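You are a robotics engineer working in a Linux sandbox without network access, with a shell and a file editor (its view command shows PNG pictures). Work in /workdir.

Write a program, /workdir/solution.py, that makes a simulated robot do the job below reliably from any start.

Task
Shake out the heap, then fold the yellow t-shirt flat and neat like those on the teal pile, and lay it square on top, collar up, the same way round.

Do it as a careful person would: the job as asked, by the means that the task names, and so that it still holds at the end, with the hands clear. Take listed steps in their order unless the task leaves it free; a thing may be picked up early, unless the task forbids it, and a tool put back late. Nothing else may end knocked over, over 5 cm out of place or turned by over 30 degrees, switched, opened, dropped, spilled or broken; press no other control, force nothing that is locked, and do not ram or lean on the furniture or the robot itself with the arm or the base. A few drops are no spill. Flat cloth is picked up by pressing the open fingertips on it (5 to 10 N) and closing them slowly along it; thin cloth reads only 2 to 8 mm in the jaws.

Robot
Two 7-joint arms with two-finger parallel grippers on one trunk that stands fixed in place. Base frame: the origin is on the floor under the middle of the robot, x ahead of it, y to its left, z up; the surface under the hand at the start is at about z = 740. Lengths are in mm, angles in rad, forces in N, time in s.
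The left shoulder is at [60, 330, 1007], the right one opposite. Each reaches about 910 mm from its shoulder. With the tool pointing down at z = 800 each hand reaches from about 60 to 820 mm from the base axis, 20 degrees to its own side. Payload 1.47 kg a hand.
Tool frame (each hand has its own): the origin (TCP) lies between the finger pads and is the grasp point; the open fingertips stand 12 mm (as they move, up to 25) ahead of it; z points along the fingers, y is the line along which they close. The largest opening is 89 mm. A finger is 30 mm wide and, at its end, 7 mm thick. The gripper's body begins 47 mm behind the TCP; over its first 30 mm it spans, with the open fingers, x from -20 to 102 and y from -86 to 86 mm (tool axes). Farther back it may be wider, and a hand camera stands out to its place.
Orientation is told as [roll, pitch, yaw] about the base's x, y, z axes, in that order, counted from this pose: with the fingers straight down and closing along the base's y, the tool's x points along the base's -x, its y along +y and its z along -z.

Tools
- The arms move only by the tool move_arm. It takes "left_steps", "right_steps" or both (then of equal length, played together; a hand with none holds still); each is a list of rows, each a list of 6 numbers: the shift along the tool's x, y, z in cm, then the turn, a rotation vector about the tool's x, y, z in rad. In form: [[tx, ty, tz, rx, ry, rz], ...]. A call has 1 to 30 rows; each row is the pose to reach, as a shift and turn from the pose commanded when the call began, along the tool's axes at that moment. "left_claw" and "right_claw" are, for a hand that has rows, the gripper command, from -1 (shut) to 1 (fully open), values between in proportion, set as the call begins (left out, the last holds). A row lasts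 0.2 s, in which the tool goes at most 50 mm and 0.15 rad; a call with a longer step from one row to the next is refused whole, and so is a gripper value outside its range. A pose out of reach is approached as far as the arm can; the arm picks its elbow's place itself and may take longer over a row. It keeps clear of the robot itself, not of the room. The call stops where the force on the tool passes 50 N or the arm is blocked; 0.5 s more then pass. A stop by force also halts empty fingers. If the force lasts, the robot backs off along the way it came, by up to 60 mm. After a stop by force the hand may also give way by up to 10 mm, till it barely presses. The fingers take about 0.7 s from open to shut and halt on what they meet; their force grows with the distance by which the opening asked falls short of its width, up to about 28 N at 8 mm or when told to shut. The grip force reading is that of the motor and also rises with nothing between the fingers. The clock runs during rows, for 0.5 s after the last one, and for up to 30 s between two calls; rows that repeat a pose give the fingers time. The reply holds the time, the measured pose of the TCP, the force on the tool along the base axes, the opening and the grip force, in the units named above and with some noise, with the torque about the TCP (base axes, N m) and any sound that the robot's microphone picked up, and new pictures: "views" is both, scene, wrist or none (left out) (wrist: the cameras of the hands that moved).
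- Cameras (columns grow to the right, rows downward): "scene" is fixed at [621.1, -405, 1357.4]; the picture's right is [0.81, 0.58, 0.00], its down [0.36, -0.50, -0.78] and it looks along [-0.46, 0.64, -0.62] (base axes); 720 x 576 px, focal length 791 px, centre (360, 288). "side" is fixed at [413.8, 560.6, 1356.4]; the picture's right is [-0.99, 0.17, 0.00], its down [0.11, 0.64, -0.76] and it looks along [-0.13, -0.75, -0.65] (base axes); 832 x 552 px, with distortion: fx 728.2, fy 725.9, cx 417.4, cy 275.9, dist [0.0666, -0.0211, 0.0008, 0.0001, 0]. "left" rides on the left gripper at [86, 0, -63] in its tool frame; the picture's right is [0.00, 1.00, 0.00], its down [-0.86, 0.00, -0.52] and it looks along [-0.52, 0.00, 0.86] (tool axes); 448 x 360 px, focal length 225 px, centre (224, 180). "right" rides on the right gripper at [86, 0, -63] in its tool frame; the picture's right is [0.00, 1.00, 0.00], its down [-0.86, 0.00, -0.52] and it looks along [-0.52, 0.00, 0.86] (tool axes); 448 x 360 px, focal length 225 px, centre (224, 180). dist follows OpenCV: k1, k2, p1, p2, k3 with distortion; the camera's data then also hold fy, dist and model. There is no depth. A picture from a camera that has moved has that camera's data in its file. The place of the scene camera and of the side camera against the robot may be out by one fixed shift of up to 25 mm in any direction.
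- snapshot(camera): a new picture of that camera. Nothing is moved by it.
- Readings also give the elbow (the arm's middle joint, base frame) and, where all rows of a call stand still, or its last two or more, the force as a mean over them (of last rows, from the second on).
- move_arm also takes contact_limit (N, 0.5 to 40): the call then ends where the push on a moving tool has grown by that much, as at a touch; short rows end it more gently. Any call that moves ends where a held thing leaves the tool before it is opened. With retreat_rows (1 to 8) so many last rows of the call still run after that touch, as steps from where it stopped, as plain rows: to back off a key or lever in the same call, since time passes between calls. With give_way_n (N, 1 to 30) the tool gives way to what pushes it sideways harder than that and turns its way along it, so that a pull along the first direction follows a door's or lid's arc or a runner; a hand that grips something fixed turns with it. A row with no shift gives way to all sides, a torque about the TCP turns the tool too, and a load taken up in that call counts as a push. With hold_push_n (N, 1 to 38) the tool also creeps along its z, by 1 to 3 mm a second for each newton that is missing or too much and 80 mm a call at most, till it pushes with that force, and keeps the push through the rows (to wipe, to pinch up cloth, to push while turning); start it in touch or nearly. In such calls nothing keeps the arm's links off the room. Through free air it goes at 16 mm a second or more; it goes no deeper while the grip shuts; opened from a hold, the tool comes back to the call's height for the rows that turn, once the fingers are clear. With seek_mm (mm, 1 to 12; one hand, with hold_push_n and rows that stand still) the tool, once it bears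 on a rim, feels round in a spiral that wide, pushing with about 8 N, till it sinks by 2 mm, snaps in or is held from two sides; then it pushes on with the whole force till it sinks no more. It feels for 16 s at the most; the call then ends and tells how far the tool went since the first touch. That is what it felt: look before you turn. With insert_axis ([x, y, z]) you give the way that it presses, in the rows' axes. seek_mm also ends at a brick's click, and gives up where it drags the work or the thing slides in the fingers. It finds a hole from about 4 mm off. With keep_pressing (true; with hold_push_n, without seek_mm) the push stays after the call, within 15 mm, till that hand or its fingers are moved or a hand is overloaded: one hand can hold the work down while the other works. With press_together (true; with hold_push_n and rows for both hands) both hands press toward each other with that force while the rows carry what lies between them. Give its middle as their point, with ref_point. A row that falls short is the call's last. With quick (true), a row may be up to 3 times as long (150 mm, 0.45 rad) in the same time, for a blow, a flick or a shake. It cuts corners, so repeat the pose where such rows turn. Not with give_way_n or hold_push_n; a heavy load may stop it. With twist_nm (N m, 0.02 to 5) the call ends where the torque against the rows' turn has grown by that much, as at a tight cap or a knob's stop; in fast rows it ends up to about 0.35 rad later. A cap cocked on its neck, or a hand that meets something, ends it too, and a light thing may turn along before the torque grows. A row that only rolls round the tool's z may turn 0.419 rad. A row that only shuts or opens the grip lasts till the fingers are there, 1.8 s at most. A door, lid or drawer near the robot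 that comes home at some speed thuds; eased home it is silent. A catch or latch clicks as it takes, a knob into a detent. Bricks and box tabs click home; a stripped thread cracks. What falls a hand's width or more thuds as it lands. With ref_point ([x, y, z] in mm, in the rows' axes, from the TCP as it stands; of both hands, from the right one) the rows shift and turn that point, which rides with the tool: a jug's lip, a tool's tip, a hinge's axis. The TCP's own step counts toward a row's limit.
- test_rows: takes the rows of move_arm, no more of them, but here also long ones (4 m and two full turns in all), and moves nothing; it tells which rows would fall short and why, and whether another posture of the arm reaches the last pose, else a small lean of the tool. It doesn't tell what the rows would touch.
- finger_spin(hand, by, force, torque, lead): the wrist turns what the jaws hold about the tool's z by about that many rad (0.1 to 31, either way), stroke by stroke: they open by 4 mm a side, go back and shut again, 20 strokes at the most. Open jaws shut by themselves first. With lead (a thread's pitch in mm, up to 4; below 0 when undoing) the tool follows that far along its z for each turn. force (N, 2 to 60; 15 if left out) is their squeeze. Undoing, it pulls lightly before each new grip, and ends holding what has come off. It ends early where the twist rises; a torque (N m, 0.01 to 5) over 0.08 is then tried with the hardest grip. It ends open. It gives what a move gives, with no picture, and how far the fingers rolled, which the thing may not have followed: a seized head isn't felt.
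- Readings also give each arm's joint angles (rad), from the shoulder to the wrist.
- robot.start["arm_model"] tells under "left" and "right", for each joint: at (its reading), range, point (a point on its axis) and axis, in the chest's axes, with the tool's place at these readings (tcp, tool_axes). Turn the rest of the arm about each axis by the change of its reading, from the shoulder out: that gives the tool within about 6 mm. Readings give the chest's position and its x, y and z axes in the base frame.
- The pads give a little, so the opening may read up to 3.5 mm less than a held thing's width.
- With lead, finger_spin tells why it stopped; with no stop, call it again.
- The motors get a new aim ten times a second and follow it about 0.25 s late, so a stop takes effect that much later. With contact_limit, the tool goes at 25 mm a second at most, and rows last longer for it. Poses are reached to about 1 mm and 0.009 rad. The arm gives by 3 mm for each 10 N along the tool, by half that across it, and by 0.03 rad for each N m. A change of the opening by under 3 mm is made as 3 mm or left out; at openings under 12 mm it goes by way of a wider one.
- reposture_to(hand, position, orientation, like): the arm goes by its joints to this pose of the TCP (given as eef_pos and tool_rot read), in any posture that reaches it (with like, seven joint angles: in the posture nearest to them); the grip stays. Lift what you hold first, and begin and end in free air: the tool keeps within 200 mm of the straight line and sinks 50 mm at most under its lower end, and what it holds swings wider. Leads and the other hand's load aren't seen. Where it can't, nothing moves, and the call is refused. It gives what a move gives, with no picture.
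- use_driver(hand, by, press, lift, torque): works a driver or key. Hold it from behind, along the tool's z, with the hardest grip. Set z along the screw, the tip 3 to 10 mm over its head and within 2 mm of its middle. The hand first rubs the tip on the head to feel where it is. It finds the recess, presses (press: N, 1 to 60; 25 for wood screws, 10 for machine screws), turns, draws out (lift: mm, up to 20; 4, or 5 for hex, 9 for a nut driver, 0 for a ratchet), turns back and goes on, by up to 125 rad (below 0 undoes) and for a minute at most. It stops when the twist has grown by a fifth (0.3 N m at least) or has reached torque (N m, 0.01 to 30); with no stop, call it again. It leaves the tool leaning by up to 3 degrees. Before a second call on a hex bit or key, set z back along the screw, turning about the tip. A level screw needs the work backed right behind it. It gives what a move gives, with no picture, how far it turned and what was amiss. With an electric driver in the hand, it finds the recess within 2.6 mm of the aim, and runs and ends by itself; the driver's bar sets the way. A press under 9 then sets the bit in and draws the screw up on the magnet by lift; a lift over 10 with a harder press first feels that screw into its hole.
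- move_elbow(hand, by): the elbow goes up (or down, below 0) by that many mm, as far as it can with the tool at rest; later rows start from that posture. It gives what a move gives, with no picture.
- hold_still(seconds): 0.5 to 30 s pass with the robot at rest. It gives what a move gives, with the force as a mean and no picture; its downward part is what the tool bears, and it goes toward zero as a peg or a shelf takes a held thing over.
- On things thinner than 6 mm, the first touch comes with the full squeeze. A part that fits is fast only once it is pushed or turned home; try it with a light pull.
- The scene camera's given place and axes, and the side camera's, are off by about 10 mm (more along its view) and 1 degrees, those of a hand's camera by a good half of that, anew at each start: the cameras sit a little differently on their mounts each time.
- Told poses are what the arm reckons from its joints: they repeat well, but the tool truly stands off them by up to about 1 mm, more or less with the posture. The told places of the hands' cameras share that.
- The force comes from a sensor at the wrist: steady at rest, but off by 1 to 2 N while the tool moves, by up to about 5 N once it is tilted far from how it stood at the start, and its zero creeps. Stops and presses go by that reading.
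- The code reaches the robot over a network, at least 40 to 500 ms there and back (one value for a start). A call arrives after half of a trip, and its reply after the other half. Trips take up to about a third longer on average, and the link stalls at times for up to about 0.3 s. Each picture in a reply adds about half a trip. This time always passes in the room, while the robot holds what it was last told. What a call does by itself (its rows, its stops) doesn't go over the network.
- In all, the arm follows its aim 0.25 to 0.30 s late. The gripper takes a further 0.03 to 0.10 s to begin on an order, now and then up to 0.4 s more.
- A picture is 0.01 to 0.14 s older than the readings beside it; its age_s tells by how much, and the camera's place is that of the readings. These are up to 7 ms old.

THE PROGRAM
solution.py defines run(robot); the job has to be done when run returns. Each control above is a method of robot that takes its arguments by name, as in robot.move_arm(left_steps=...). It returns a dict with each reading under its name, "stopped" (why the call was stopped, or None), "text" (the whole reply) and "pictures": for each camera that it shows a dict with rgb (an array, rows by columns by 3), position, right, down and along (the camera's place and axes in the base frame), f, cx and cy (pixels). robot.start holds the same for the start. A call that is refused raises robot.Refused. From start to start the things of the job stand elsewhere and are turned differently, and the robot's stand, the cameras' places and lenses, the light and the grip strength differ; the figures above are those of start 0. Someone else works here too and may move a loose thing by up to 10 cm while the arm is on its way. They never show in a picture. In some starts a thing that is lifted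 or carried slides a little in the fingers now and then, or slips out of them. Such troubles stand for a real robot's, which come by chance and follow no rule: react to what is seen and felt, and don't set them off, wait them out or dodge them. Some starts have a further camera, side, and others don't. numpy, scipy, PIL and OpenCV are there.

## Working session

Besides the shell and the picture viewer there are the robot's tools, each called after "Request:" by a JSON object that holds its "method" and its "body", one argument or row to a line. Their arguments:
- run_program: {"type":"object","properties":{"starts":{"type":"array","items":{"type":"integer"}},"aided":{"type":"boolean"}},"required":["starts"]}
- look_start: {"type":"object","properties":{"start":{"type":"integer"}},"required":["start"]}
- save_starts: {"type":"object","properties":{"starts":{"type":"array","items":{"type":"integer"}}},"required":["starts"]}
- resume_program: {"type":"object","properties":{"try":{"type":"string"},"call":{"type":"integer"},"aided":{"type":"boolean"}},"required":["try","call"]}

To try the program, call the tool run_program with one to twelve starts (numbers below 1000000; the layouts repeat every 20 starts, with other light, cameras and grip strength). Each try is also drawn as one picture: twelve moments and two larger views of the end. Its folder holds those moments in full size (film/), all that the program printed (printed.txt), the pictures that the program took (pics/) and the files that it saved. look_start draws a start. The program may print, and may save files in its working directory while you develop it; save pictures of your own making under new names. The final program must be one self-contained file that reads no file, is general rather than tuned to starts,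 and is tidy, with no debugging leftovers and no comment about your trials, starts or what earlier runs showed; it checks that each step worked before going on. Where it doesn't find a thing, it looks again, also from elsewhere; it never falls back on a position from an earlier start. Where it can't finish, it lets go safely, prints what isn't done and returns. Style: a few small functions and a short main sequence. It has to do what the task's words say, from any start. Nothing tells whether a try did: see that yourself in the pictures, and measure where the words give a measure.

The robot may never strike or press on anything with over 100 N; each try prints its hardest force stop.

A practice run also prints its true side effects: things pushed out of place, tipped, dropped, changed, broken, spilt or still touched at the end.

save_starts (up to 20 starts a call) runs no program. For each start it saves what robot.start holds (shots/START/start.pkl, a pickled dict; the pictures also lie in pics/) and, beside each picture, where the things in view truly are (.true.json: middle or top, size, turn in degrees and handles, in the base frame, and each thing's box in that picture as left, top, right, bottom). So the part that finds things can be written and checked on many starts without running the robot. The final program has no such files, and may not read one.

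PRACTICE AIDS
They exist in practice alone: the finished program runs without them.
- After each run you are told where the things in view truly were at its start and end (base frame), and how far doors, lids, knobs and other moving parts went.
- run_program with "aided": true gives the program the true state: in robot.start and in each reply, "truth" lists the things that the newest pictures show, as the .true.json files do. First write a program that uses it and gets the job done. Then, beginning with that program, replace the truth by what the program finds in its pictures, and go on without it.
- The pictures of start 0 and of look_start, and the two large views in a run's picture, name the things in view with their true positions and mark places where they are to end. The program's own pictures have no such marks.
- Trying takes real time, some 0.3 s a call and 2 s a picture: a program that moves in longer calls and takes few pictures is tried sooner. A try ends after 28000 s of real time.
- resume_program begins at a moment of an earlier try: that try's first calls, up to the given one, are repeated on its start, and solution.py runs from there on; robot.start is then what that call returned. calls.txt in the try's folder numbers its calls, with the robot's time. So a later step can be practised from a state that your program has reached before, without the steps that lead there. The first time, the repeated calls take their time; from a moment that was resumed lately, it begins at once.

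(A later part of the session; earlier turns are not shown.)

View /workdir/view/a.jpg

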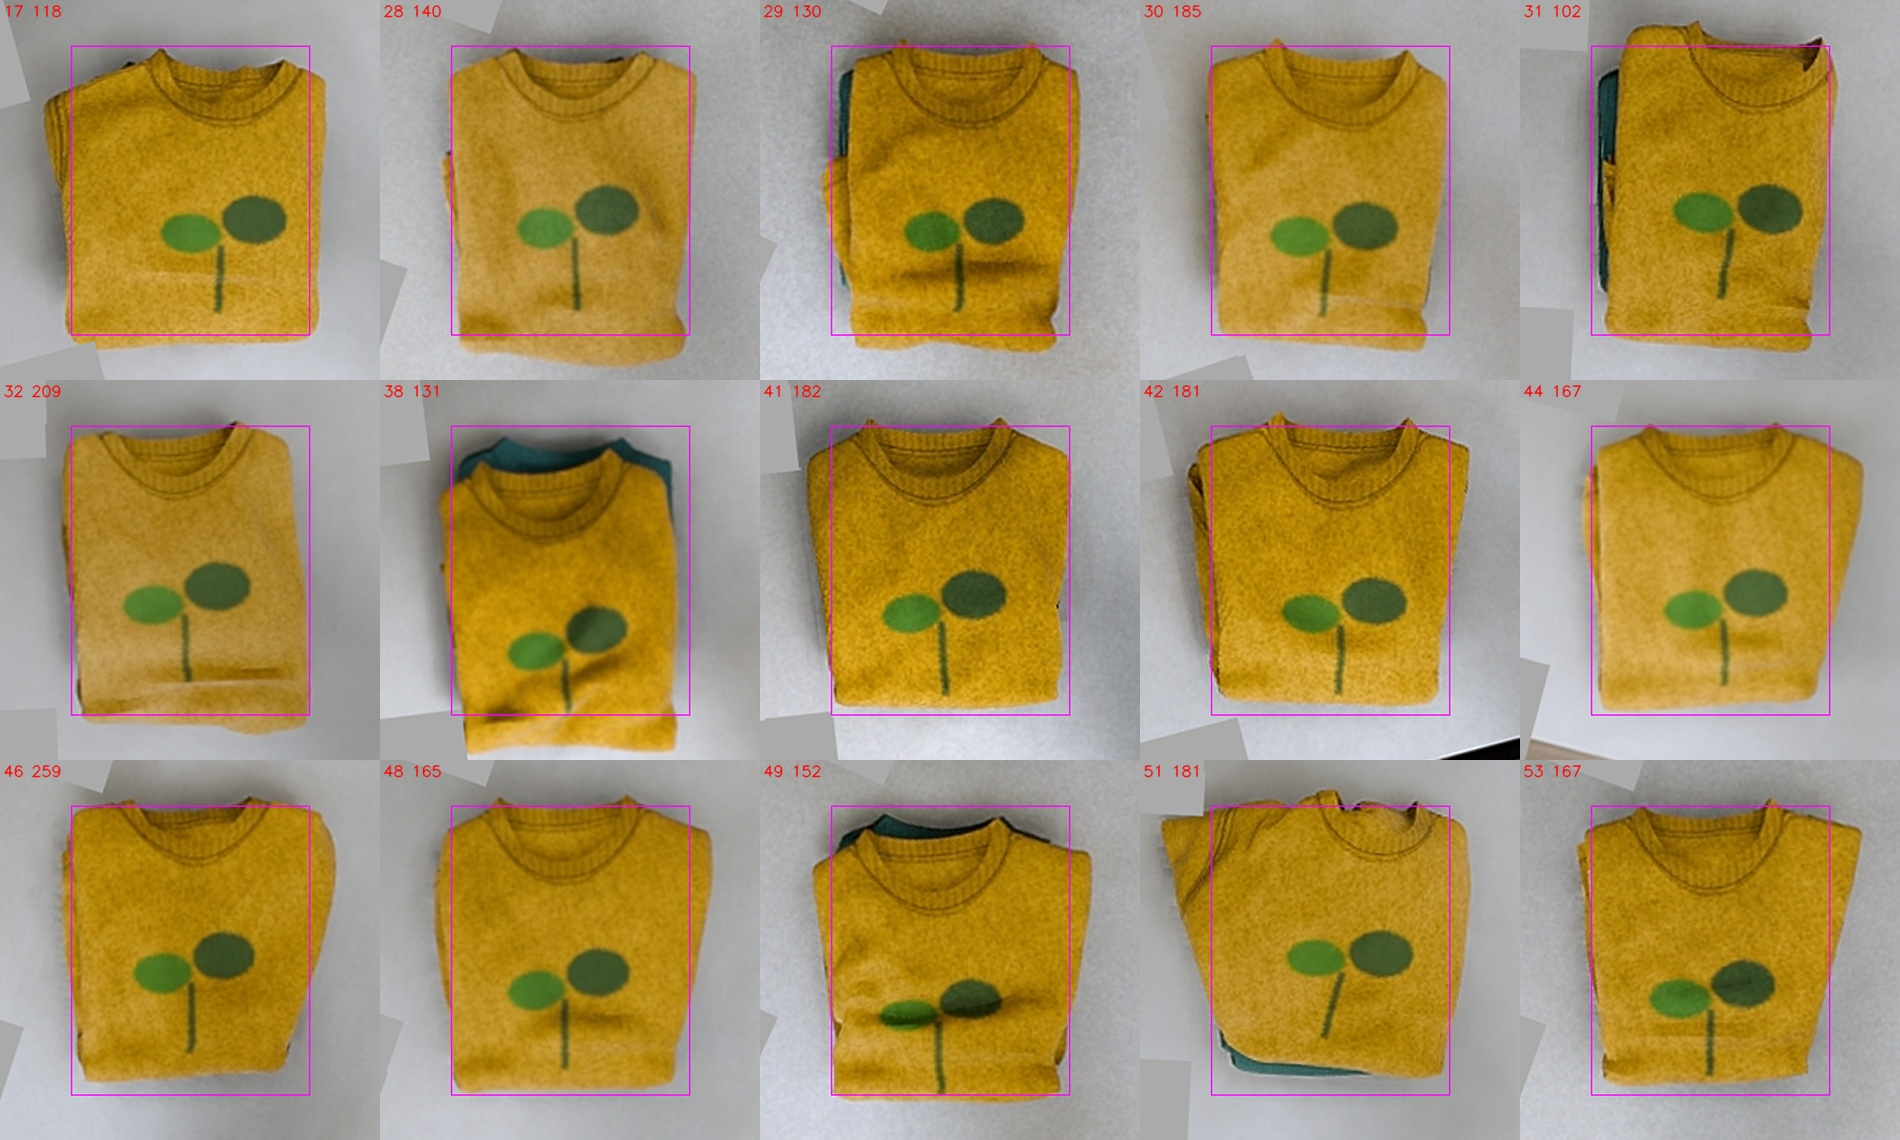

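```bash
cd /workdir; wc -l src/*.py; cat src/a_head.py src/b_see.py
```

```text
   72 src/a_head.py
  195 src/b_see.py
  176 src/c_move.py
  218 src/d_job.py
  661 total
"""Shake out a t-shirt, fold it like those on the teal pile and lay it on top of them."""
import contextlib
import itertools

import cv2
import numpy as np
from scipy.ndimage import gaussian_filter1d, map_coordinates, maximum_filter1d
from scipy.optimize import least_squares
from scipy.spatial.transform import Rotation as Rot

HANDS = ("left", "right")
SIDE = {"left": 1, "right": -1}
OTHER = {"left": "right", "right": "left"}

# Lengths are in mm, heights count from the table's top.
TABLE = 740.0
TABLE_EDGE = 182.0
WORK = np.array([450.0, 25.0])              # middle of the free table that both hands reach
AHEAD, LEFT = np.array([1.0, 0.0]), np.array([0.0, 1.0])

# Halves of the flat shirt's outline: across from its middle line, and up from its hem.
HEMLINE = np.array([[0, 0], [154, 0], [154, 200]])
NECKLINE = np.array([[0, 414], [15, 415.5], [30, 420], [46, 429], [64, 419], [146, 386]])
FLAT_AREA = 140000.0
FOLDED = np.array([184.0, 226.0])           # width and length of a folded shirt
PACK = FOLDED - [0, 12]                     # the same on the table: picking it up by its fold lengthens it
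PILE_TOP = 42.0

MAP_ORIGIN = np.array([150.0, -450.0])      # top-down map of the table: rows along x, columns along y
MAP_SHAPE = (500, 830)
CELL = 1.5
STEP = 2.0                                  # between the points of an outline

FINGERTIP = 25.0                            # how far the shut fingertips stand ahead of the TCP
FINGER_MARKS = np.array([[14.9, -48.2, 10.3], [-12.7, -44.4, 9.9], [14.9, 48.2, 10.3], [-12.7, 44.4, 9.9]])
FINGER_ROW = 208                            # the open fingers hide the sides of a hand picture below this row
UPRIGHT_JOINTS = [0.0, -0.2, 0.0, 2.1, 0.5, 1.3, -1.8]
TOOL_DOWN = Rot.from_matrix(np.diag([-1.0, 1.0, -1.0]))
TIME_LIMIT = 1500.0


class Trouble(Exception):
    """A step did not work out."""


def unit(v):
    return np.asarray(v, float) / (np.linalg.norm(v) + 1e-9)


def across(v):
    """v turned a quarter turn to the left."""
    return np.array([-v[1], v[0]], float)


def heading(v):
    return np.degrees(np.arctan2(v[1], v[0]))


def distance(a, b):
    return np.linalg.norm(np.subtract(a, b), axis=-1)


def mirrored(half):
    return np.vstack([half[:0:-1] * [-1, 1], half])


def evenly(line):
    """Points along a line, one step apart."""
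    run = np.r_[0, np.cumsum(distance(line[1:], line[:-1]))]
    return np.stack([np.interp(np.arange(0, run[-1], STEP), run, c) for c in line.T], 1)


# ---------------------------------------------------------------- seeing

def project(pic, points):
    d = np.asarray(points, float) - pic["position"]
    depth = np.maximum(d @ pic["along"], 1e-3)
    return np.stack([pic["cx"] + pic["f"] * (d @ pic["right"]) / depth,
                     pic["cy"] + pic["f"] * (d @ pic["down"]) / depth], -1)


def corrected(pic, error):
    """The picture with its camera shifted and turned by the error of its mount."""
    axes = np.array([pic["right"], pic["down"], pic["along"]])
    right, down, along = Rot.from_rotvec(error[3:]).as_matrix().T @ axes
    return dict(pic, position=pic["position"] + error[:3] @ axes, right=right, down=down, along=along)


def finger_marks(rgb):
    """Pixels of the two front corners of each open fingertip."""
    zoom, marks = 4, []
    value = cv2.GaussianBlur(rgb.max(2).astype(np.float32), (0, 0), 0.6)
    value = cv2.resize(value, None, fx=zoom, fy=zoom, interpolation=cv2.INTER_CUBIC)
    rows, cols = value.shape
    for mirror in (1, -1):
        half = value[rows // 2:, ::mirror][:, :cols // 2]
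        dark, light = np.percentile(half, (5, 65))
        mask = (half < 0.6 * dark + 0.4 * light).astype(np.uint8)
        v, u = np.nonzero(largest(cv2.morphologyEx(mask, cv2.MORPH_OPEN, np.ones((25, 25), np.uint8))))
        for a, b in ((u[v < v.min() + 6 * zoom].mean(), v.min()), (u.max(), v[u > u.max() - zoom].mean())):
            marks.append([a + 0.5 if mirror > 0 else cols - a - 0.5, b + 0.5 + rows // 2])
    return np.array(marks) / zoom


def mount_error(pic, tool_pos, tool_rot):
    """How far a hand camera sits off its told place, judged from where it sees its own fingers."""
    seen, marks = finger_marks(pic["rgb"]), tool_pos + tool_rot.apply(FINGER_MARKS)
    noise, spread = np.array([[0.5, 0.4], [0.4, 1.2]] * 2), np.array([5, 5, 8, 0.008, 0.008, 0.008])

    def misfit(error):
        return np.r_[((project(corrected(pic, error), marks) - seen) / noise).ravel(), error / spread]
    return least_squares(misfit, np.zeros(6), x_scale=spread, loss="soft_l1").x


def largest(mask):
    count, labels, stats, _ = cv2.connectedComponentsWithStats(mask.astype(np.uint8))
    return labels == 1 + np.argmax(stats[1:, cv2.CC_STAT_AREA]) if count > 1 else np.zeros(mask.shape, bool)


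def rectified(pic, height):
    """Map of the plane at this height from one hand picture, with the table's colour scaled to 1, and its weights."""
    cells = np.indices(MAP_SHAPE).transpose(1, 2, 0) * CELL + MAP_ORIGIN
    points = np.dstack([cells, np.full(MAP_SHAPE, TABLE + height)])
    u, v = project(pic, points).astype(np.float32).transpose(2, 0, 1)
    rows, cols = pic["rgb"].shape[:2]
    image = cv2.remap(pic["rgb"].astype(np.float32), u, v, cv2.INTER_CUBIC).clip(1, 255)
    inside = (u > 1) & (u < cols - 2) & (v > 1) & (v < rows - 2) & (cells[..., 0] > TABLE_EDGE)
    valid = inside & ~((v > FINGER_ROW) & (np.abs(u - pic["cx"]) > 65))
    grey = image[valid & (image.min(2) > 0.7 * image.max(2)) & (image.min(2) > 45)]
    if not len(grey):
        raise Trouble("the table is not in view")
    return image / np.median(grey, 0), valid * (300 / distance(points, pic["position"])) ** 24


def top_view(pics, height):
    """One map from the pictures of one hand or both; two are slid along x until they agree where they overlap."""
    images, weights = map(np.array, zip(*[rectified(pic, height) for pic in pics]))
    tints = (images[..., 2] / images[..., 1]).clip(0.7, 1)
    slide = min(range(-6, 7), key=lambda k: np.abs(np.roll(tints[0], k, 0) - np.roll(tints[-1], -k, 0))[weights.all(0)].sum())
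    for layers in (images, weights):
        layers[0] = np.roll(layers[0], slide, 0)
        layers[-1] = np.roll(layers[-1], -slide, 0)
    return ((images * weights[..., None]).sum(0) + 1e-30) / (weights.sum(0)[..., None] + 1e-30)


class Shape:
    """A region of the top view: its mask, its cells and its outline (base x, y; anticlockwise)."""

    def __init__(self, view, mask):
        mask = largest(cv2.morphologyEx(mask.astype(np.uint8), cv2.MORPH_OPEN, np.ones((3, 3), np.uint8)))
        if mask.sum() * CELL ** 2 < 5000:
            raise Trouble("not in view")
        ring = cv2.findContours(mask.astype(np.uint8), cv2.RETR_EXTERNAL, cv2.CHAIN_APPROX_NONE)[0][0]
        self.view = view
        self.mask = cv2.fillPoly(np.zeros(MAP_SHAPE, np.uint8), [ring], 1) > 0
        self.cells = np.argwhere(self.mask) * CELL + MAP_ORIGIN
        self.area, self.middle = len(self.cells) * CELL ** 2, self.cells.mean(0)
        ring = gaussian_filter1d(ring[:, 0, ::-1] * CELL + MAP_ORIGIN, 1.5, axis=0, mode="wrap")
        self.outline = evenly(ring[::1 if cv2.contourArea(ring.astype(np.float32), True) > 0 else -1])

    def inward(self, point, radius=40):
        return unit(self.cells[distance(self.cells, point) < radius].mean(0) - point)

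    def extreme(self, direction):
        return self.outline[np.argmax(self.outline @ unit(direction))]

    def corners(self, arm=15):
        """Indices of the outline's outward corners."""
        ahead, behind = (np.roll(self.outline, k, 0) - self.outline for k in (-arm, arm))
        turn = np.angle((ahead @ [1, 1j]) / -(behind @ [1, 1j]), deg=True)
        return np.nonzero((turn > 35) & (turn == maximum_filter1d(turn, arm, mode="wrap")))[0]

    def stitching(self):
        """For each outline point: does a thin dark line run beside the edge there, as along a hem?"""
        tangent = gaussian_filter1d(self.outline, 5, axis=0, order=1, mode="wrap")
        normal = tangent[:, ::-1] * [-1, 1] / (np.linalg.norm(tangent, axis=1, keepdims=True) + 1e-9)
        points = self.outline[:, None] + normal[:, None] * np.arange(6, 26)[:, None]
        light = map_coordinates(self.view[..., :2].sum(2), np.moveaxis((points - MAP_ORIGIN) / CELL, -1, 0), order=1, mode="nearest")
        light = gaussian_filter1d(np.log(light), 4, axis=0, mode="wrap")
        dip = np.minimum(light[:, :-8], light[:, 8:]) - light[:, 4:-4]
        return dip.max(1) > 0.02


class Frame:
    """Flat axes on a garment: across it from its middle line, and along it toward its collar."""

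    def __init__(self, x, y, angle):
        self.origin, self.angle = np.array([x, y]), angle
        self.up = np.array([np.cos(angle), np.sin(angle)])
        self.side = across(self.up)

    def place(self, points):
        return self.origin + np.asarray(points, float) @ [self.side, self.up]

    def local(self, points):
        return (points - self.origin) @ np.array([self.side, self.up]).T


def find_shirt(view):
    red, green, blue = view.transpose(2, 0, 1)
    return Shape(view, (blue < 0.84 * green) & (green > 0.1))


def find_pile(view):
    red, green, blue = view.transpose(2, 0, 1)
    return Shape(view, (red < 0.62 * green) & (blue > 0.7 * green) & (green > 0.08))


def find_print(shirt):
    """The middle of the green print on the chest, if it is in view."""
    red, green, blue = shirt.view[shirt.mask].T
    cells = shirt.cells[red / green < 0.75 * np.median(red / green)]
    return tuple(cells.mean(0)) if len(cells) * CELL ** 2 > 400 else None


def find_hem(shirt):
    """The two corners with the longest straight stitched edge between them; the shirt lies to its left."""
    stitched, corners, count = shirt.stitching(), shirt.corners(), len(shirt.outline)
    best, best_score = None, 130
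    for i, j in itertools.permutations(corners, 2):
        path = np.arange(i, i + (j - i) % count + 1) % count
        a, b = shirt.outline[i], shirt.outline[j]
        straight = np.abs((shirt.outline[path] - a) @ across(unit(b - a))).max() < 35
        score = distance(a, b) - STEP * np.sum(~stitched[path])
        if straight and 230 < distance(a, b) < 345 and score > best_score:
            best, best_score = (a, b), score
    return best if shirt.area > 0.5 * FLAT_AREA else None


def find_collar(shirt):
    """A spot on each shoulder and the neck between them, if they lie open along the outline."""
    def directions(line):
        return gaussian_filter1d(np.diff(line, axis=0), 2, axis=0, mode="wrap") @ [1, 1j]

    count, errors = len(shirt.outline), []
    runs = directions(shirt.outline)[(np.arange(count)[:, None] + np.arange(-66, 66)) % (count - 1)]
    for stretch in (0.91, 1.09):
        pattern = directions(evenly(mirrored(NECKLINE) * [stretch, -1]))
        turns = runs / pattern[len(pattern) // 2 - 66:][:132]
        errors.append(np.angle(turns / turns.mean(1, keepdims=True), deg=True).std(1))
    errors = np.min(errors, 0)
    a, neck, b = shirt.outline[(np.argmin(errors) + np.array([-70, 0, 70])) % count]
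    if errors.min() > 11.2 or distance(a, b) < 220 or shirt.area < 0.35 * FLAT_AREA:
        return None
    return a + 11 * shirt.inward(a), neck, b + 11 * shirt.inward(b)


def flat_frame(shirt, hem, neck):
    """The shirt's frame, if it lies smooth with both sleeves out."""
    up = unit(neck - np.mean(hem, 0))
    frame = Frame(*(neck - NECKLINE[0, 1] * up), np.radians(heading(up)))
    points = frame.local(shirt.outline)
    pattern = np.vstack([evenly(mirrored(half)) for half in (HEMLINE, NECKLINE)])
    gap = distance(pattern[:, None], points).min(1).max()
    sleeves = min(points[:, 0].max(), -points[:, 0].min())
    return frame if gap < 28 and sleeves > 183 and distance(*hem) > 290 else None


def fit_box(shape, frame):
    """The frame in the middle of the rectangle that best matches the outline, turned about like the given one,
    the rectangle's size, and how far the shape sticks out at its sides."""
    def misfit(guess):
        return (np.abs(Frame(*guess[:3]).local(shape.outline)) - guess[3:] / 2).max(1)
    first = [*shape.middle, frame.angle, *np.sqrt(12) * frame.local(shape.cells).std(0)]
    fit = least_squares(misfit, first, x_scale=[1, 1, 0.01, 1, 1], loss="cauchy", f_scale=5)
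    box = Frame(*fit.x[:3])
    return box, fit.x[3:], np.abs(box.local(shape.outline)[:, 0]).max() - fit.x[3] / 2
```

```bash
cd /workdir; cat src/c_move.py src/d_job.py
```

```text
# ---------------------------------------------------------------- moving
# A pose is [x, y, height, yaw, lean_x, lean_y]: the place of the shut fingertips, and in degrees the hand's
# turn and the lean of its fingers from straight down. A stage gives a pose for one hand or for both.

def pose(xy, height, yaw=0, lean=(0, 0)):
    return np.array([*xy, height, yaw, *lean], float)


def shifted(stage, xy=(0, 0), up=0):
    return {hand: p + pose(xy, up) for hand, p in stage.items()}


def tilt(lean):
    return Rot.from_rotvec([lean[1], -lean[0], 0], degrees=True)


def rotation(p):
    return tilt(p[4:]) * Rot.from_euler("z", p[3], degrees=True) * TOOL_DOWN


def tcp(p):
    return p[:3] + [0, 0, TABLE] - rotation(p).apply([0, 0, FINGERTIP])


def yaw_for(hand, closing, near=165):
    """The yaw, nearest to this hand's mirror image of near, at which the jaws close along this direction."""
    middle = SIDE[hand] * near
    return middle + (heading(closing) - middle) % 180 - 90


def stand_by(hand):
    return {hand: pose((360, SIDE[hand] * 430), 280, SIDE[hand] * 90)}


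class Arms:
    def __init__(self, robot):
        self.robot, self.reading = robot, robot.start
        self.shoulder = {h: np.add(robot.start["chest position"], robot.start["arm_model"][h]["point"][0]) for h in HANDS}
        self.mount = {h: mount_error(robot.start["pictures"][h], tcp(p), rotation(p)) for h, p in self.at().items()}

    def at(self, hands=HANDS):
        """The stage at which these hands stand."""
        stage = {}
        for hand in hands:
            turn = Rot.from_euler("xyz", self.reading[hand + "_tool_rot"])
            back = turn.apply([0, 0, 1])
            lean = -unit(back[:2]) * np.degrees(np.arccos(np.clip(back[2], -1, 1)))
            yaw = SIDE[hand] * (tilt(lean).inv() * turn).as_rotvec(degrees=True)[2]
            x, y, z = self.reading[hand + "_eef_pos"] - FINGERTIP * back
            stage[hand] = pose((x, y), z - TABLE, SIDE[hand] * ((yaw + 20) % 360 - 20), lean)
        return stage

    def holds(self, hand):
        return 0.8 < self.reading[hand + "_grip_width"] < 25

    def reach(self, hand, xy):
        return distance(xy, self.shoulder[hand][:2])

    def share(self, a, b):
        """Which hand takes which of two points, so that the arms neither reach far nor cross much."""
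        def effort(pair):
            return max(map(self.reach, HANDS, pair)) + max(0, (pair[1] - pair[0]) @ LEFT)
        return dict(zip(HANDS, min((a, b), (b, a), key=effort)))

    def in_reach(self, hand, p, limit=618):
        """The pose, leaning as far as it must to keep the wrist neither too far from the shoulder nor too near."""
        p, outward = p.copy(), unit(p[:2] - self.shoulder[hand][:2])
        for _ in range(45):
            axis = rotation(p).apply([0, 0, 1])
            wrist = tcp(p) - 247 * axis - self.shoulder[hand]
            span = np.hypot(wrist @ axis, np.linalg.norm(np.cross(wrist, axis)) - 76)
            if 185 < span < limit:
                break
            p[4:] += 2 * unit(outward * (75 if span > 400 else -75) - p[4:])
        return p

    def play(self, stages, opening=None, **options):
        """One row for each stage."""
        for first in range(0, len(stages), 30):
            for hand, here in self.at(stages[0]).items():
                back, path = rotation(here).inv(), [stage[hand] for stage in stages[first:first + 30]]
                options[hand + "_steps"] = [np.r_[back.apply(tcp(p) - tcp(here)) / 10, (back * rotation(p)).as_rotvec()].tolist() for p in path]
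                if opening is not None:
                    options[hand + "_claw"] = opening / 44.5 - 1
            try:
                self.reading = self.robot.move_arm(**options)
            except self.robot.Refused as refusal:
                raise Trouble("a move was refused: %s" % refusal)
            if self.reading["stopped"]:
                break
        if "contact_limit" not in options and "hold_push_n" not in options:
            if any(distance(p[:3], stages[-1][h][:3]) > 25 for h, p in self.at(stages[0]).items()):
                raise Trouble("a move ended early: %s" % (self.reading["stopped"] or "out of reach"))

    def go(self, *stages, step=45, **options):
        """Move through the stages in straight lines."""
        path = [self.at(stages[0])]
        for stage in stages:
            legs = {h: (path[-1][h], self.in_reach(h, p)) for h, p in stage.items()}
            rows = 1 + int(max(max(distance(a[:3], b[:3]) / step, (abs(b[3] - a[3]) + distance(a[4:], b[4:])) / 8) for a, b in legs.values()))
            path += [{h: a + (b - a) * (k + 1) / rows for h, (a, b) in legs.items()} for k in range(rows)]
        self.play(path[1:], **options)

    def check_hold(self, hands):
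        if not all(map(self.holds, hands)):
            raise Trouble("the cloth is not in the fingers")

    def picture(self, hand):
        return corrected(self.robot.snapshot(camera=hand)["pictures"][hand], self.mount[hand])

    def elbow_up(self, hand):
        """Bring an arm whose elbow has wandered aside back to its upright posture, far from the joints' ends."""
        if abs(self.reading[hand + "_joint angles"][2]) > 0.4:
            with contextlib.suppress(self.robot.Refused):
                self.reading = self.robot.reposture_to(hand=hand, position=list(self.reading[hand + "_eef_pos"]),
                                                       orientation=list(self.reading[hand + "_tool_rot"]), like=UPRIGHT_JOINTS)


def look(arms, places, plane, height=400):
    """Top view from the cameras of the hands, held over these places; a hand without a place stands by."""
    stage = stand_by("left") | stand_by("right")
    for hand, xy in places.items():
        stage[hand] = pose(xy + SIDE[hand] * 28 * LEFT, height - 119, SIDE[hand] * 90, -SIDE[hand] * 31 * LEFT)
    arms.go(stage, opening=89)
    for hand in HANDS:
        arms.elbow_up(hand)
    return top_view([arms.picture(hand) for hand in places], plane)


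def pair_over(middle, apart):
    return {h: middle + SIDE[h] * apart / 2 * LEFT for h in HANDS}


def pinch(arms, stage, opening=30):
    """Press the open fingertips on the cloth at these poses and close them along it."""
    arms.go(shifted(stage, up=70), shifted(stage, up=9), opening=opening)
    close_on_cloth(arms, stage)


def close_on_cloth(arms, hands):
    arms.play([shifted(arms.at(hands), up=-6)] * 4, hold_push_n=7)
    arms.play([arms.at(hands)] * 3, opening=0, hold_push_n=7)
    arms.check_hold(hands)


def release(arms, hands, onward, opening=34):
    """Open the fingers and brush on over the pinched edge, so that it lies down flat."""
    arms.play([arms.at(hands)] * 2, opening=opening)
    arms.go(shifted(arms.at(hands), 30 * onward), shifted(arms.at(hands), 40 * onward, 70), step=20)


def draw_out(arms, hand):
    """Lift what one hand holds, shake it and draw it out across the table. Returns the way it trails."""
    here, way = arms.at()[hand], SIDE[hand] * LEFT
    top = {hand: arms.in_reach(hand, pose(WORK - 130 * way, 540, here[3]))}
    arms.go({hand: pose(here[:2], max(here[2], 350), here[3])}, top)
    arms.play([shifted(top, up=-100), top] * 2 + [top], quick=True)
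    arms.go({hand: pose(WORK - 100 * way, 400, here[3])}, {hand: pose(WORK + 250 * way, 20, here[3])})
    release(arms, [hand], way)
    return -way


def let_go(arms):
    """Lay down whatever is still held up, and lift the hands clear."""
    carrier = next((h for h, p in arms.at().items() if arms.holds(h) and p[2] > 120), None)
    for hand in sorted(HANDS, key=lambda h: h == carrier):
        with contextlib.suppress(Trouble):
            if hand == carrier:
                draw_out(arms, hand)
        with contextlib.suppress(Trouble):
            arms.play([arms.at([hand])] * 3, opening=60)
            arms.go(shifted(arms.at([hand]), up=80), stand_by(hand))




# ---------------------------------------------------------------- shaking out

def locate_shirt(arms):
    for offset in ((0, 0), (0, 280), (150, 0)):
        with contextlib.suppress(Trouble):
            return find_shirt(look(arms, pair_over(WORK + offset, 570), 3, 440))
    raise Trouble("the shirt is not in view")


def pull_out(arms, point, closing):
    """Take the shirt by one point, however high it lies there, and draw it out."""
    hand = min(HANDS, key=lambda h: arms.reach(h, point))
    yaw = yaw_for(hand, closing)
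    arms.go({hand: pose(point, 130, yaw)} | stand_by(OTHER[hand]), opening=44)
    arms.go({hand: pose(point, 0, yaw)}, contact_limit=3)
    close_on_cloth(arms, [hand])
    return draw_out(arms, hand)


def spread(arms, spots, hang, sideways=False, slack=120):
    """Hang the shirt between the hands by two spots, shake it and lay it down, drawing it toward the robot or
    sideways. Returns the way it trails."""
    first, span = unit(spots["left"] - spots["right"]), distance(*spots.values())
    line = (AHEAD if first[0] > 0 else -AHEAD) if sideways else LEFT
    trail = across(line) if sideways else AHEAD
    turn = (heading(line) - heading(first) + 180) % 360 - 180
    yaws = {h: yaw_for(h, across(first), 160 - SIDE[h] * turn / 2) for h in HANDS}
    pinch(arms, {h: pose(spots[h], 0, yaws[h]) for h in HANDS})

    def abreast(middle, height, span):
        return {h: arms.in_reach(h, pose(middle + SIDE[h] * line * span / 2, height, yaws[h] + turn)) for h in HANDS}
    top = hang + 35
    arms.go(shifted(arms.at(), up=120), abreast(WORK, top, span - 25))
    arms.go(abreast(WORK, top, min(span + slack, 580)), step=8, contact_limit=2.5)
    span = distance(*[p[:2] for p in arms.at().values()]) - 6
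    rest = abreast(WORK, top, span)
    arms.play([rest, abreast(WORK + 90 * trail, top + 20, span)] * 2 + [rest] * 2, quick=True)
    arms.check_hold(HANDS)
    end = WORK - trail * (235 if sideways else 160)
    with contextlib.suppress(Trouble):      # the arms may stop short of each other here, which does no harm
        arms.go(abreast(end + trail * (hang + 30), hang + 20, span))
    arms.go(*[abreast(end + trail * back, height, span) for back, height in ((hang - 65, hang - 65), (65, 50), (0, 5))])
    release(arms, HANDS, -trail)
    return trail


def spread_by_shoulders(arms, shirt, a, b):
    """Lay the shirt on its face, collar toward the robot; or only half way there if the arms would have to cross."""
    left, right = (b, a) if find_print(shirt) else (a, b)
    if unit(left - right) @ LEFT > -0.35:
        return spread(arms, {"left": left, "right": right}, 385)
    return spread(arms, arms.share(a, b), 385, sideways=True)


def spread_by_hem(arms, a, b):
    along = unit(b - a)
    return spread(arms, arms.share(a + 18 * along + 8 * across(along), b - 18 * along + 8 * across(along)), 420, sideways=True)


def loosen(arms, shirt, trail, with_one_hand):
    """Take the shirt by the corner that trailed last, and by the end farthest from that if there is room."""
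    if distance(shirt.middle, WORK) > 220:
        return pull_out(arms, shirt.cells[np.argmin(distance(shirt.cells, shirt.middle))], AHEAD)
    tip = shirt.extreme(across(trail) if with_one_hand else trail)
    a, b = (p + 16 * shirt.inward(p) for p in (tip, shirt.outline[np.argmax(distance(shirt.outline, tip))]))
    if with_one_hand or distance(a, b) < 250 or shirt.area < 0.23 * FLAT_AREA:
        return pull_out(arms, a, shirt.inward(tip))
    return spread(arms, arms.share(a, b), 400, slack=300)


def shake_out(arms):
    """Spread the shirt until it lies flat on its face, collar toward the robot. Returns it and its frame."""
    trail, holds = AHEAD, []
    while arms.reading["time_s"] < TIME_LIMIT:
        shirt = locate_shirt(arms)
        collar, hem = find_collar(shirt), find_hem(shirt)
        frame = collar and hem and flat_frame(shirt, hem, collar[1])
        if frame and frame.up @ AHEAD < -0.9 and not find_print(shirt):
            return shirt, frame
        stuck = len(holds) > (12 if shirt.area > 0.9 * FLAT_AREA else 7)
        if collar and holds[-4:] != ["shoulders"] * 4:
            trail, holds = spread_by_shoulders(arms, shirt, collar[0], collar[2]), holds + ["shoulders"]
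        elif hem and holds[-1:] != ["hem"] and not stuck:
            trail, holds = spread_by_hem(arms, *hem), holds + ["hem"]
        else:
            trail, holds = loosen(arms, shirt, trail, stuck), [] if stuck else holds + ["ends"]
    raise Trouble("the shirt does not lie flat")


# ---------------------------------------------------------------- folding

def fold_over(arms, grips, ends):
    """Pinch at one stage, carry the cloth over in an arc and lay it down at the other."""
    pinch(arms, grips)
    ways = {h: ends[h] - grips[h] for h in HANDS}
    arc = ((0.1, 0.18), (0.45, 0.42), (0.8, 0.25), (1, 0))
    arms.go(*[{h: grips[h] + part * way + pose((0, 0), rise * np.linalg.norm(way[:2])) for h, way in ways.items()} for part, rise in arc], step=30)
    arms.check_hold(HANDS)
    release(arms, HANDS, unit(sum(unit(way[:2]) for way in ways.values())))


def fold_side(arms, shirt, frame, side, sleeve_height):
    """Fold one side of the body in by its hem's corner and its sleeve. Returns the shirt as it then lies."""
    points = frame.local(shirt.outline) * [side, 1]
    corner = points[np.argmax(points @ [1, -1])] + [-8, 18]
    tip = shirt.outline[np.argmax(np.where(points[:, 1] > 250, points @ [1, 0.2], 0))]
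    cuff = frame.local(tip + 12 * shirt.inward(tip, 30)) * [side, 1]
    # A drooping sleeve straightens as it is pulled, so its way is measured from the neck.
    cuff_end = pose(frame.place((side * (FOLDED[0] + 37 - distance(cuff, NECKLINE[0])), cuff[1] + 12)), sleeve_height)
    corner_end = pose(frame.place((side * (FOLDED[0] + 6 - corner[0]), corner[1])), 14)
    grips, ends = {}, {}
    for hand, spot in arms.share(*frame.place(np.array([corner, cuff]) * [side, 1])).items():
        yaw = yaw_for(hand, frame.side)
        grips[hand] = pose(spot, 0, yaw)
        ends[hand] = (cuff_end if frame.local(spot)[1] > 200 else corner_end) + pose((0, 0), 0, yaw)
    fold_over(arms, grips, ends)
    shirt = find_shirt(look(arms, pair_over(frame.place((0, 200)), 400), 6))
    if abs((side * frame.local(shirt.outline)[:, 0]).max() - FOLDED[0] / 2) > 24:
        raise Trouble("a side did not stay folded")
    return shirt


def fold_hem_up(arms, strip, frame):
    """Fold the hem up toward the collar. Returns the frame in the middle of the pack, and its size."""
    points = frame.local(strip.outline)
    chest = points[np.abs(points[:, 1] - 330) < 40, 0]
    middle, crease = (chest.min() + chest.max()) / 2, points[:, 1].max() - PACK[1]
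    _, size, sticks_out = fit_box(strip, frame)
    corners = np.array([points[np.argmax(points @ [s, -1])] + [-15 * s, 6] for s in (1, -1)])
    if abs(size[0] - FOLDED[0]) > 18 or sticks_out > 14 or abs(middle) > 14 or size[1] < 390 or distance(*corners) < 120:
        raise Trouble("the sides are not folded evenly")
    grips, ends = {}, {}
    for hand, spot in arms.share(*frame.place(corners)).items():
        out, up = frame.local(spot)
        attitude = yaw_for(hand, frame.up, 270), -8 * SIDE[hand] * LEFT
        grips[hand] = pose(spot, 5, *attitude)
        ends[hand] = pose(frame.place((out + middle - corners[:, 0].mean(), 2 * crease - up - 36)), 28, *attitude)
    fold_over(arms, grips, ends)
    pack = find_shirt(look(arms, pair_over(frame.place((0, 310)), 300), 12))
    box, size, sticks_out = fit_box(pack, frame)
    length = box.local(pack.outline)[:, 1].max() + size[1] / 2
    if np.abs([size[0], length] - PACK).max() > 18 or sticks_out > 14:
        raise Trouble("the halves do not lie on each other")
    return Frame(*box.place((0, (length - size[1]) / 2)), box.angle), np.array([size[0], length])


def fold(arms, shirt, frame):
    for side, sleeve_height in ((1, 20), (-1, 30)):
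        shirt = fold_side(arms, shirt, frame, side, sleeve_height)
    return fold_hem_up(arms, shirt, frame)


# ---------------------------------------------------------------- stacking

def look_at_pile(arms, middle, plane):
    return look(arms, {"left": middle + 60 * LEFT}, plane)


def locate_pile(arms):
    """The frame in the middle of the pile, seen from straight above."""
    for offset in ((-30, 490), (100, 350), (-100, 350), (50, 600)):
        with contextlib.suppress(Trouble):
            pile = find_pile(look_at_pile(arms, WORK + offset, PILE_TOP - 8))
            pile = find_pile(look_at_pile(arms, pile.middle, PILE_TOP - 8))
            return fit_box(pile, Frame(0, 0, 0))[0]
    raise Trouble("the pile is not in view")


def stack(arms, pack, size, pile):
    """Hang the pack by the corners of its fold, which turns its front up as it is laid down. A swing puts the
    collar on the far end of the pile, which the right hand cannot reach."""
    width, length = size
    hang = length - 12

    def abreast(middle, height, line):
        return {h: pose(middle + SIDE[h] * line * (width / 2 - 18), height, heading(line) + SIDE[h] * 180, 45 * line * (h == "right")) for h in HANDS}

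    def over_pile(along, height):
        return abreast(pile.place((0, along)), PILE_TOP + height, pile.side)
    edge = pack.place((0, 12 - length / 2))
    pinch(arms, abreast(edge, 12, -pack.side), opening=44)
    arms.go(*[abreast(edge + along * pack.up, height, -pack.side) for along, height in ((30, 60), (110, hang - 28), (110, hang + 70))], step=30)
    far = next(along for along in range(60, -400, -2) if arms.reach("right", over_pile(along, 0)["right"][:2]) < 888)
    top = over_pile(far, hang + 25)
    top["left"] = arms.in_reach("left", top["left"], 435)       # keeps its shoulder off the dead point, where it is slow
    arms.go(shifted(top, -40 * pile.up), top, step=30)
    arms.check_hold(HANDS)
    swing = ((-90, 0), (-180, 0), (-90, 0), (0, 0), (-20, -65), (-60, -125))
    arms.play([shifted(arms.at(), along * pile.up, up) for along, up in swing], quick=True)
    arms.go(over_pile(70 - FOLDED[1] / 2, 40), over_pile(33 - FOLDED[1] / 2, 13), step=20)
    arms.check_hold(HANDS)
    release(arms, HANDS, -pile.up, opening=44)


def check_stack(arms, pile):
    pack = find_shirt(look_at_pile(arms, pile.origin, PILE_TOP + 12))
    points = pile.local(pack.outline)
    edges = np.abs([points.max(0), -points.min(0)] - FOLDED / 2).max()
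    if edges > 22 or fit_box(pack, pile)[2] > 14 or not find_print(pack):
        raise Trouble("the shirt does not lie square on the pile")


def run(robot):
    arms = Arms(robot)
    while arms.reading["time_s"] < TIME_LIMIT:
        try:
            pack, size = fold(arms, *shake_out(arms))
            pile = locate_pile(arms)
            stack(arms, pack, size, pile)
            check_stack(arms, pile)
            print("The shirt lies folded on the pile.")
            return
        except Trouble as trouble:
            print("Starting over:", trouble)
            let_go(arms)
    print("Not done: the shirt does not lie neatly folded on the pile.")
```

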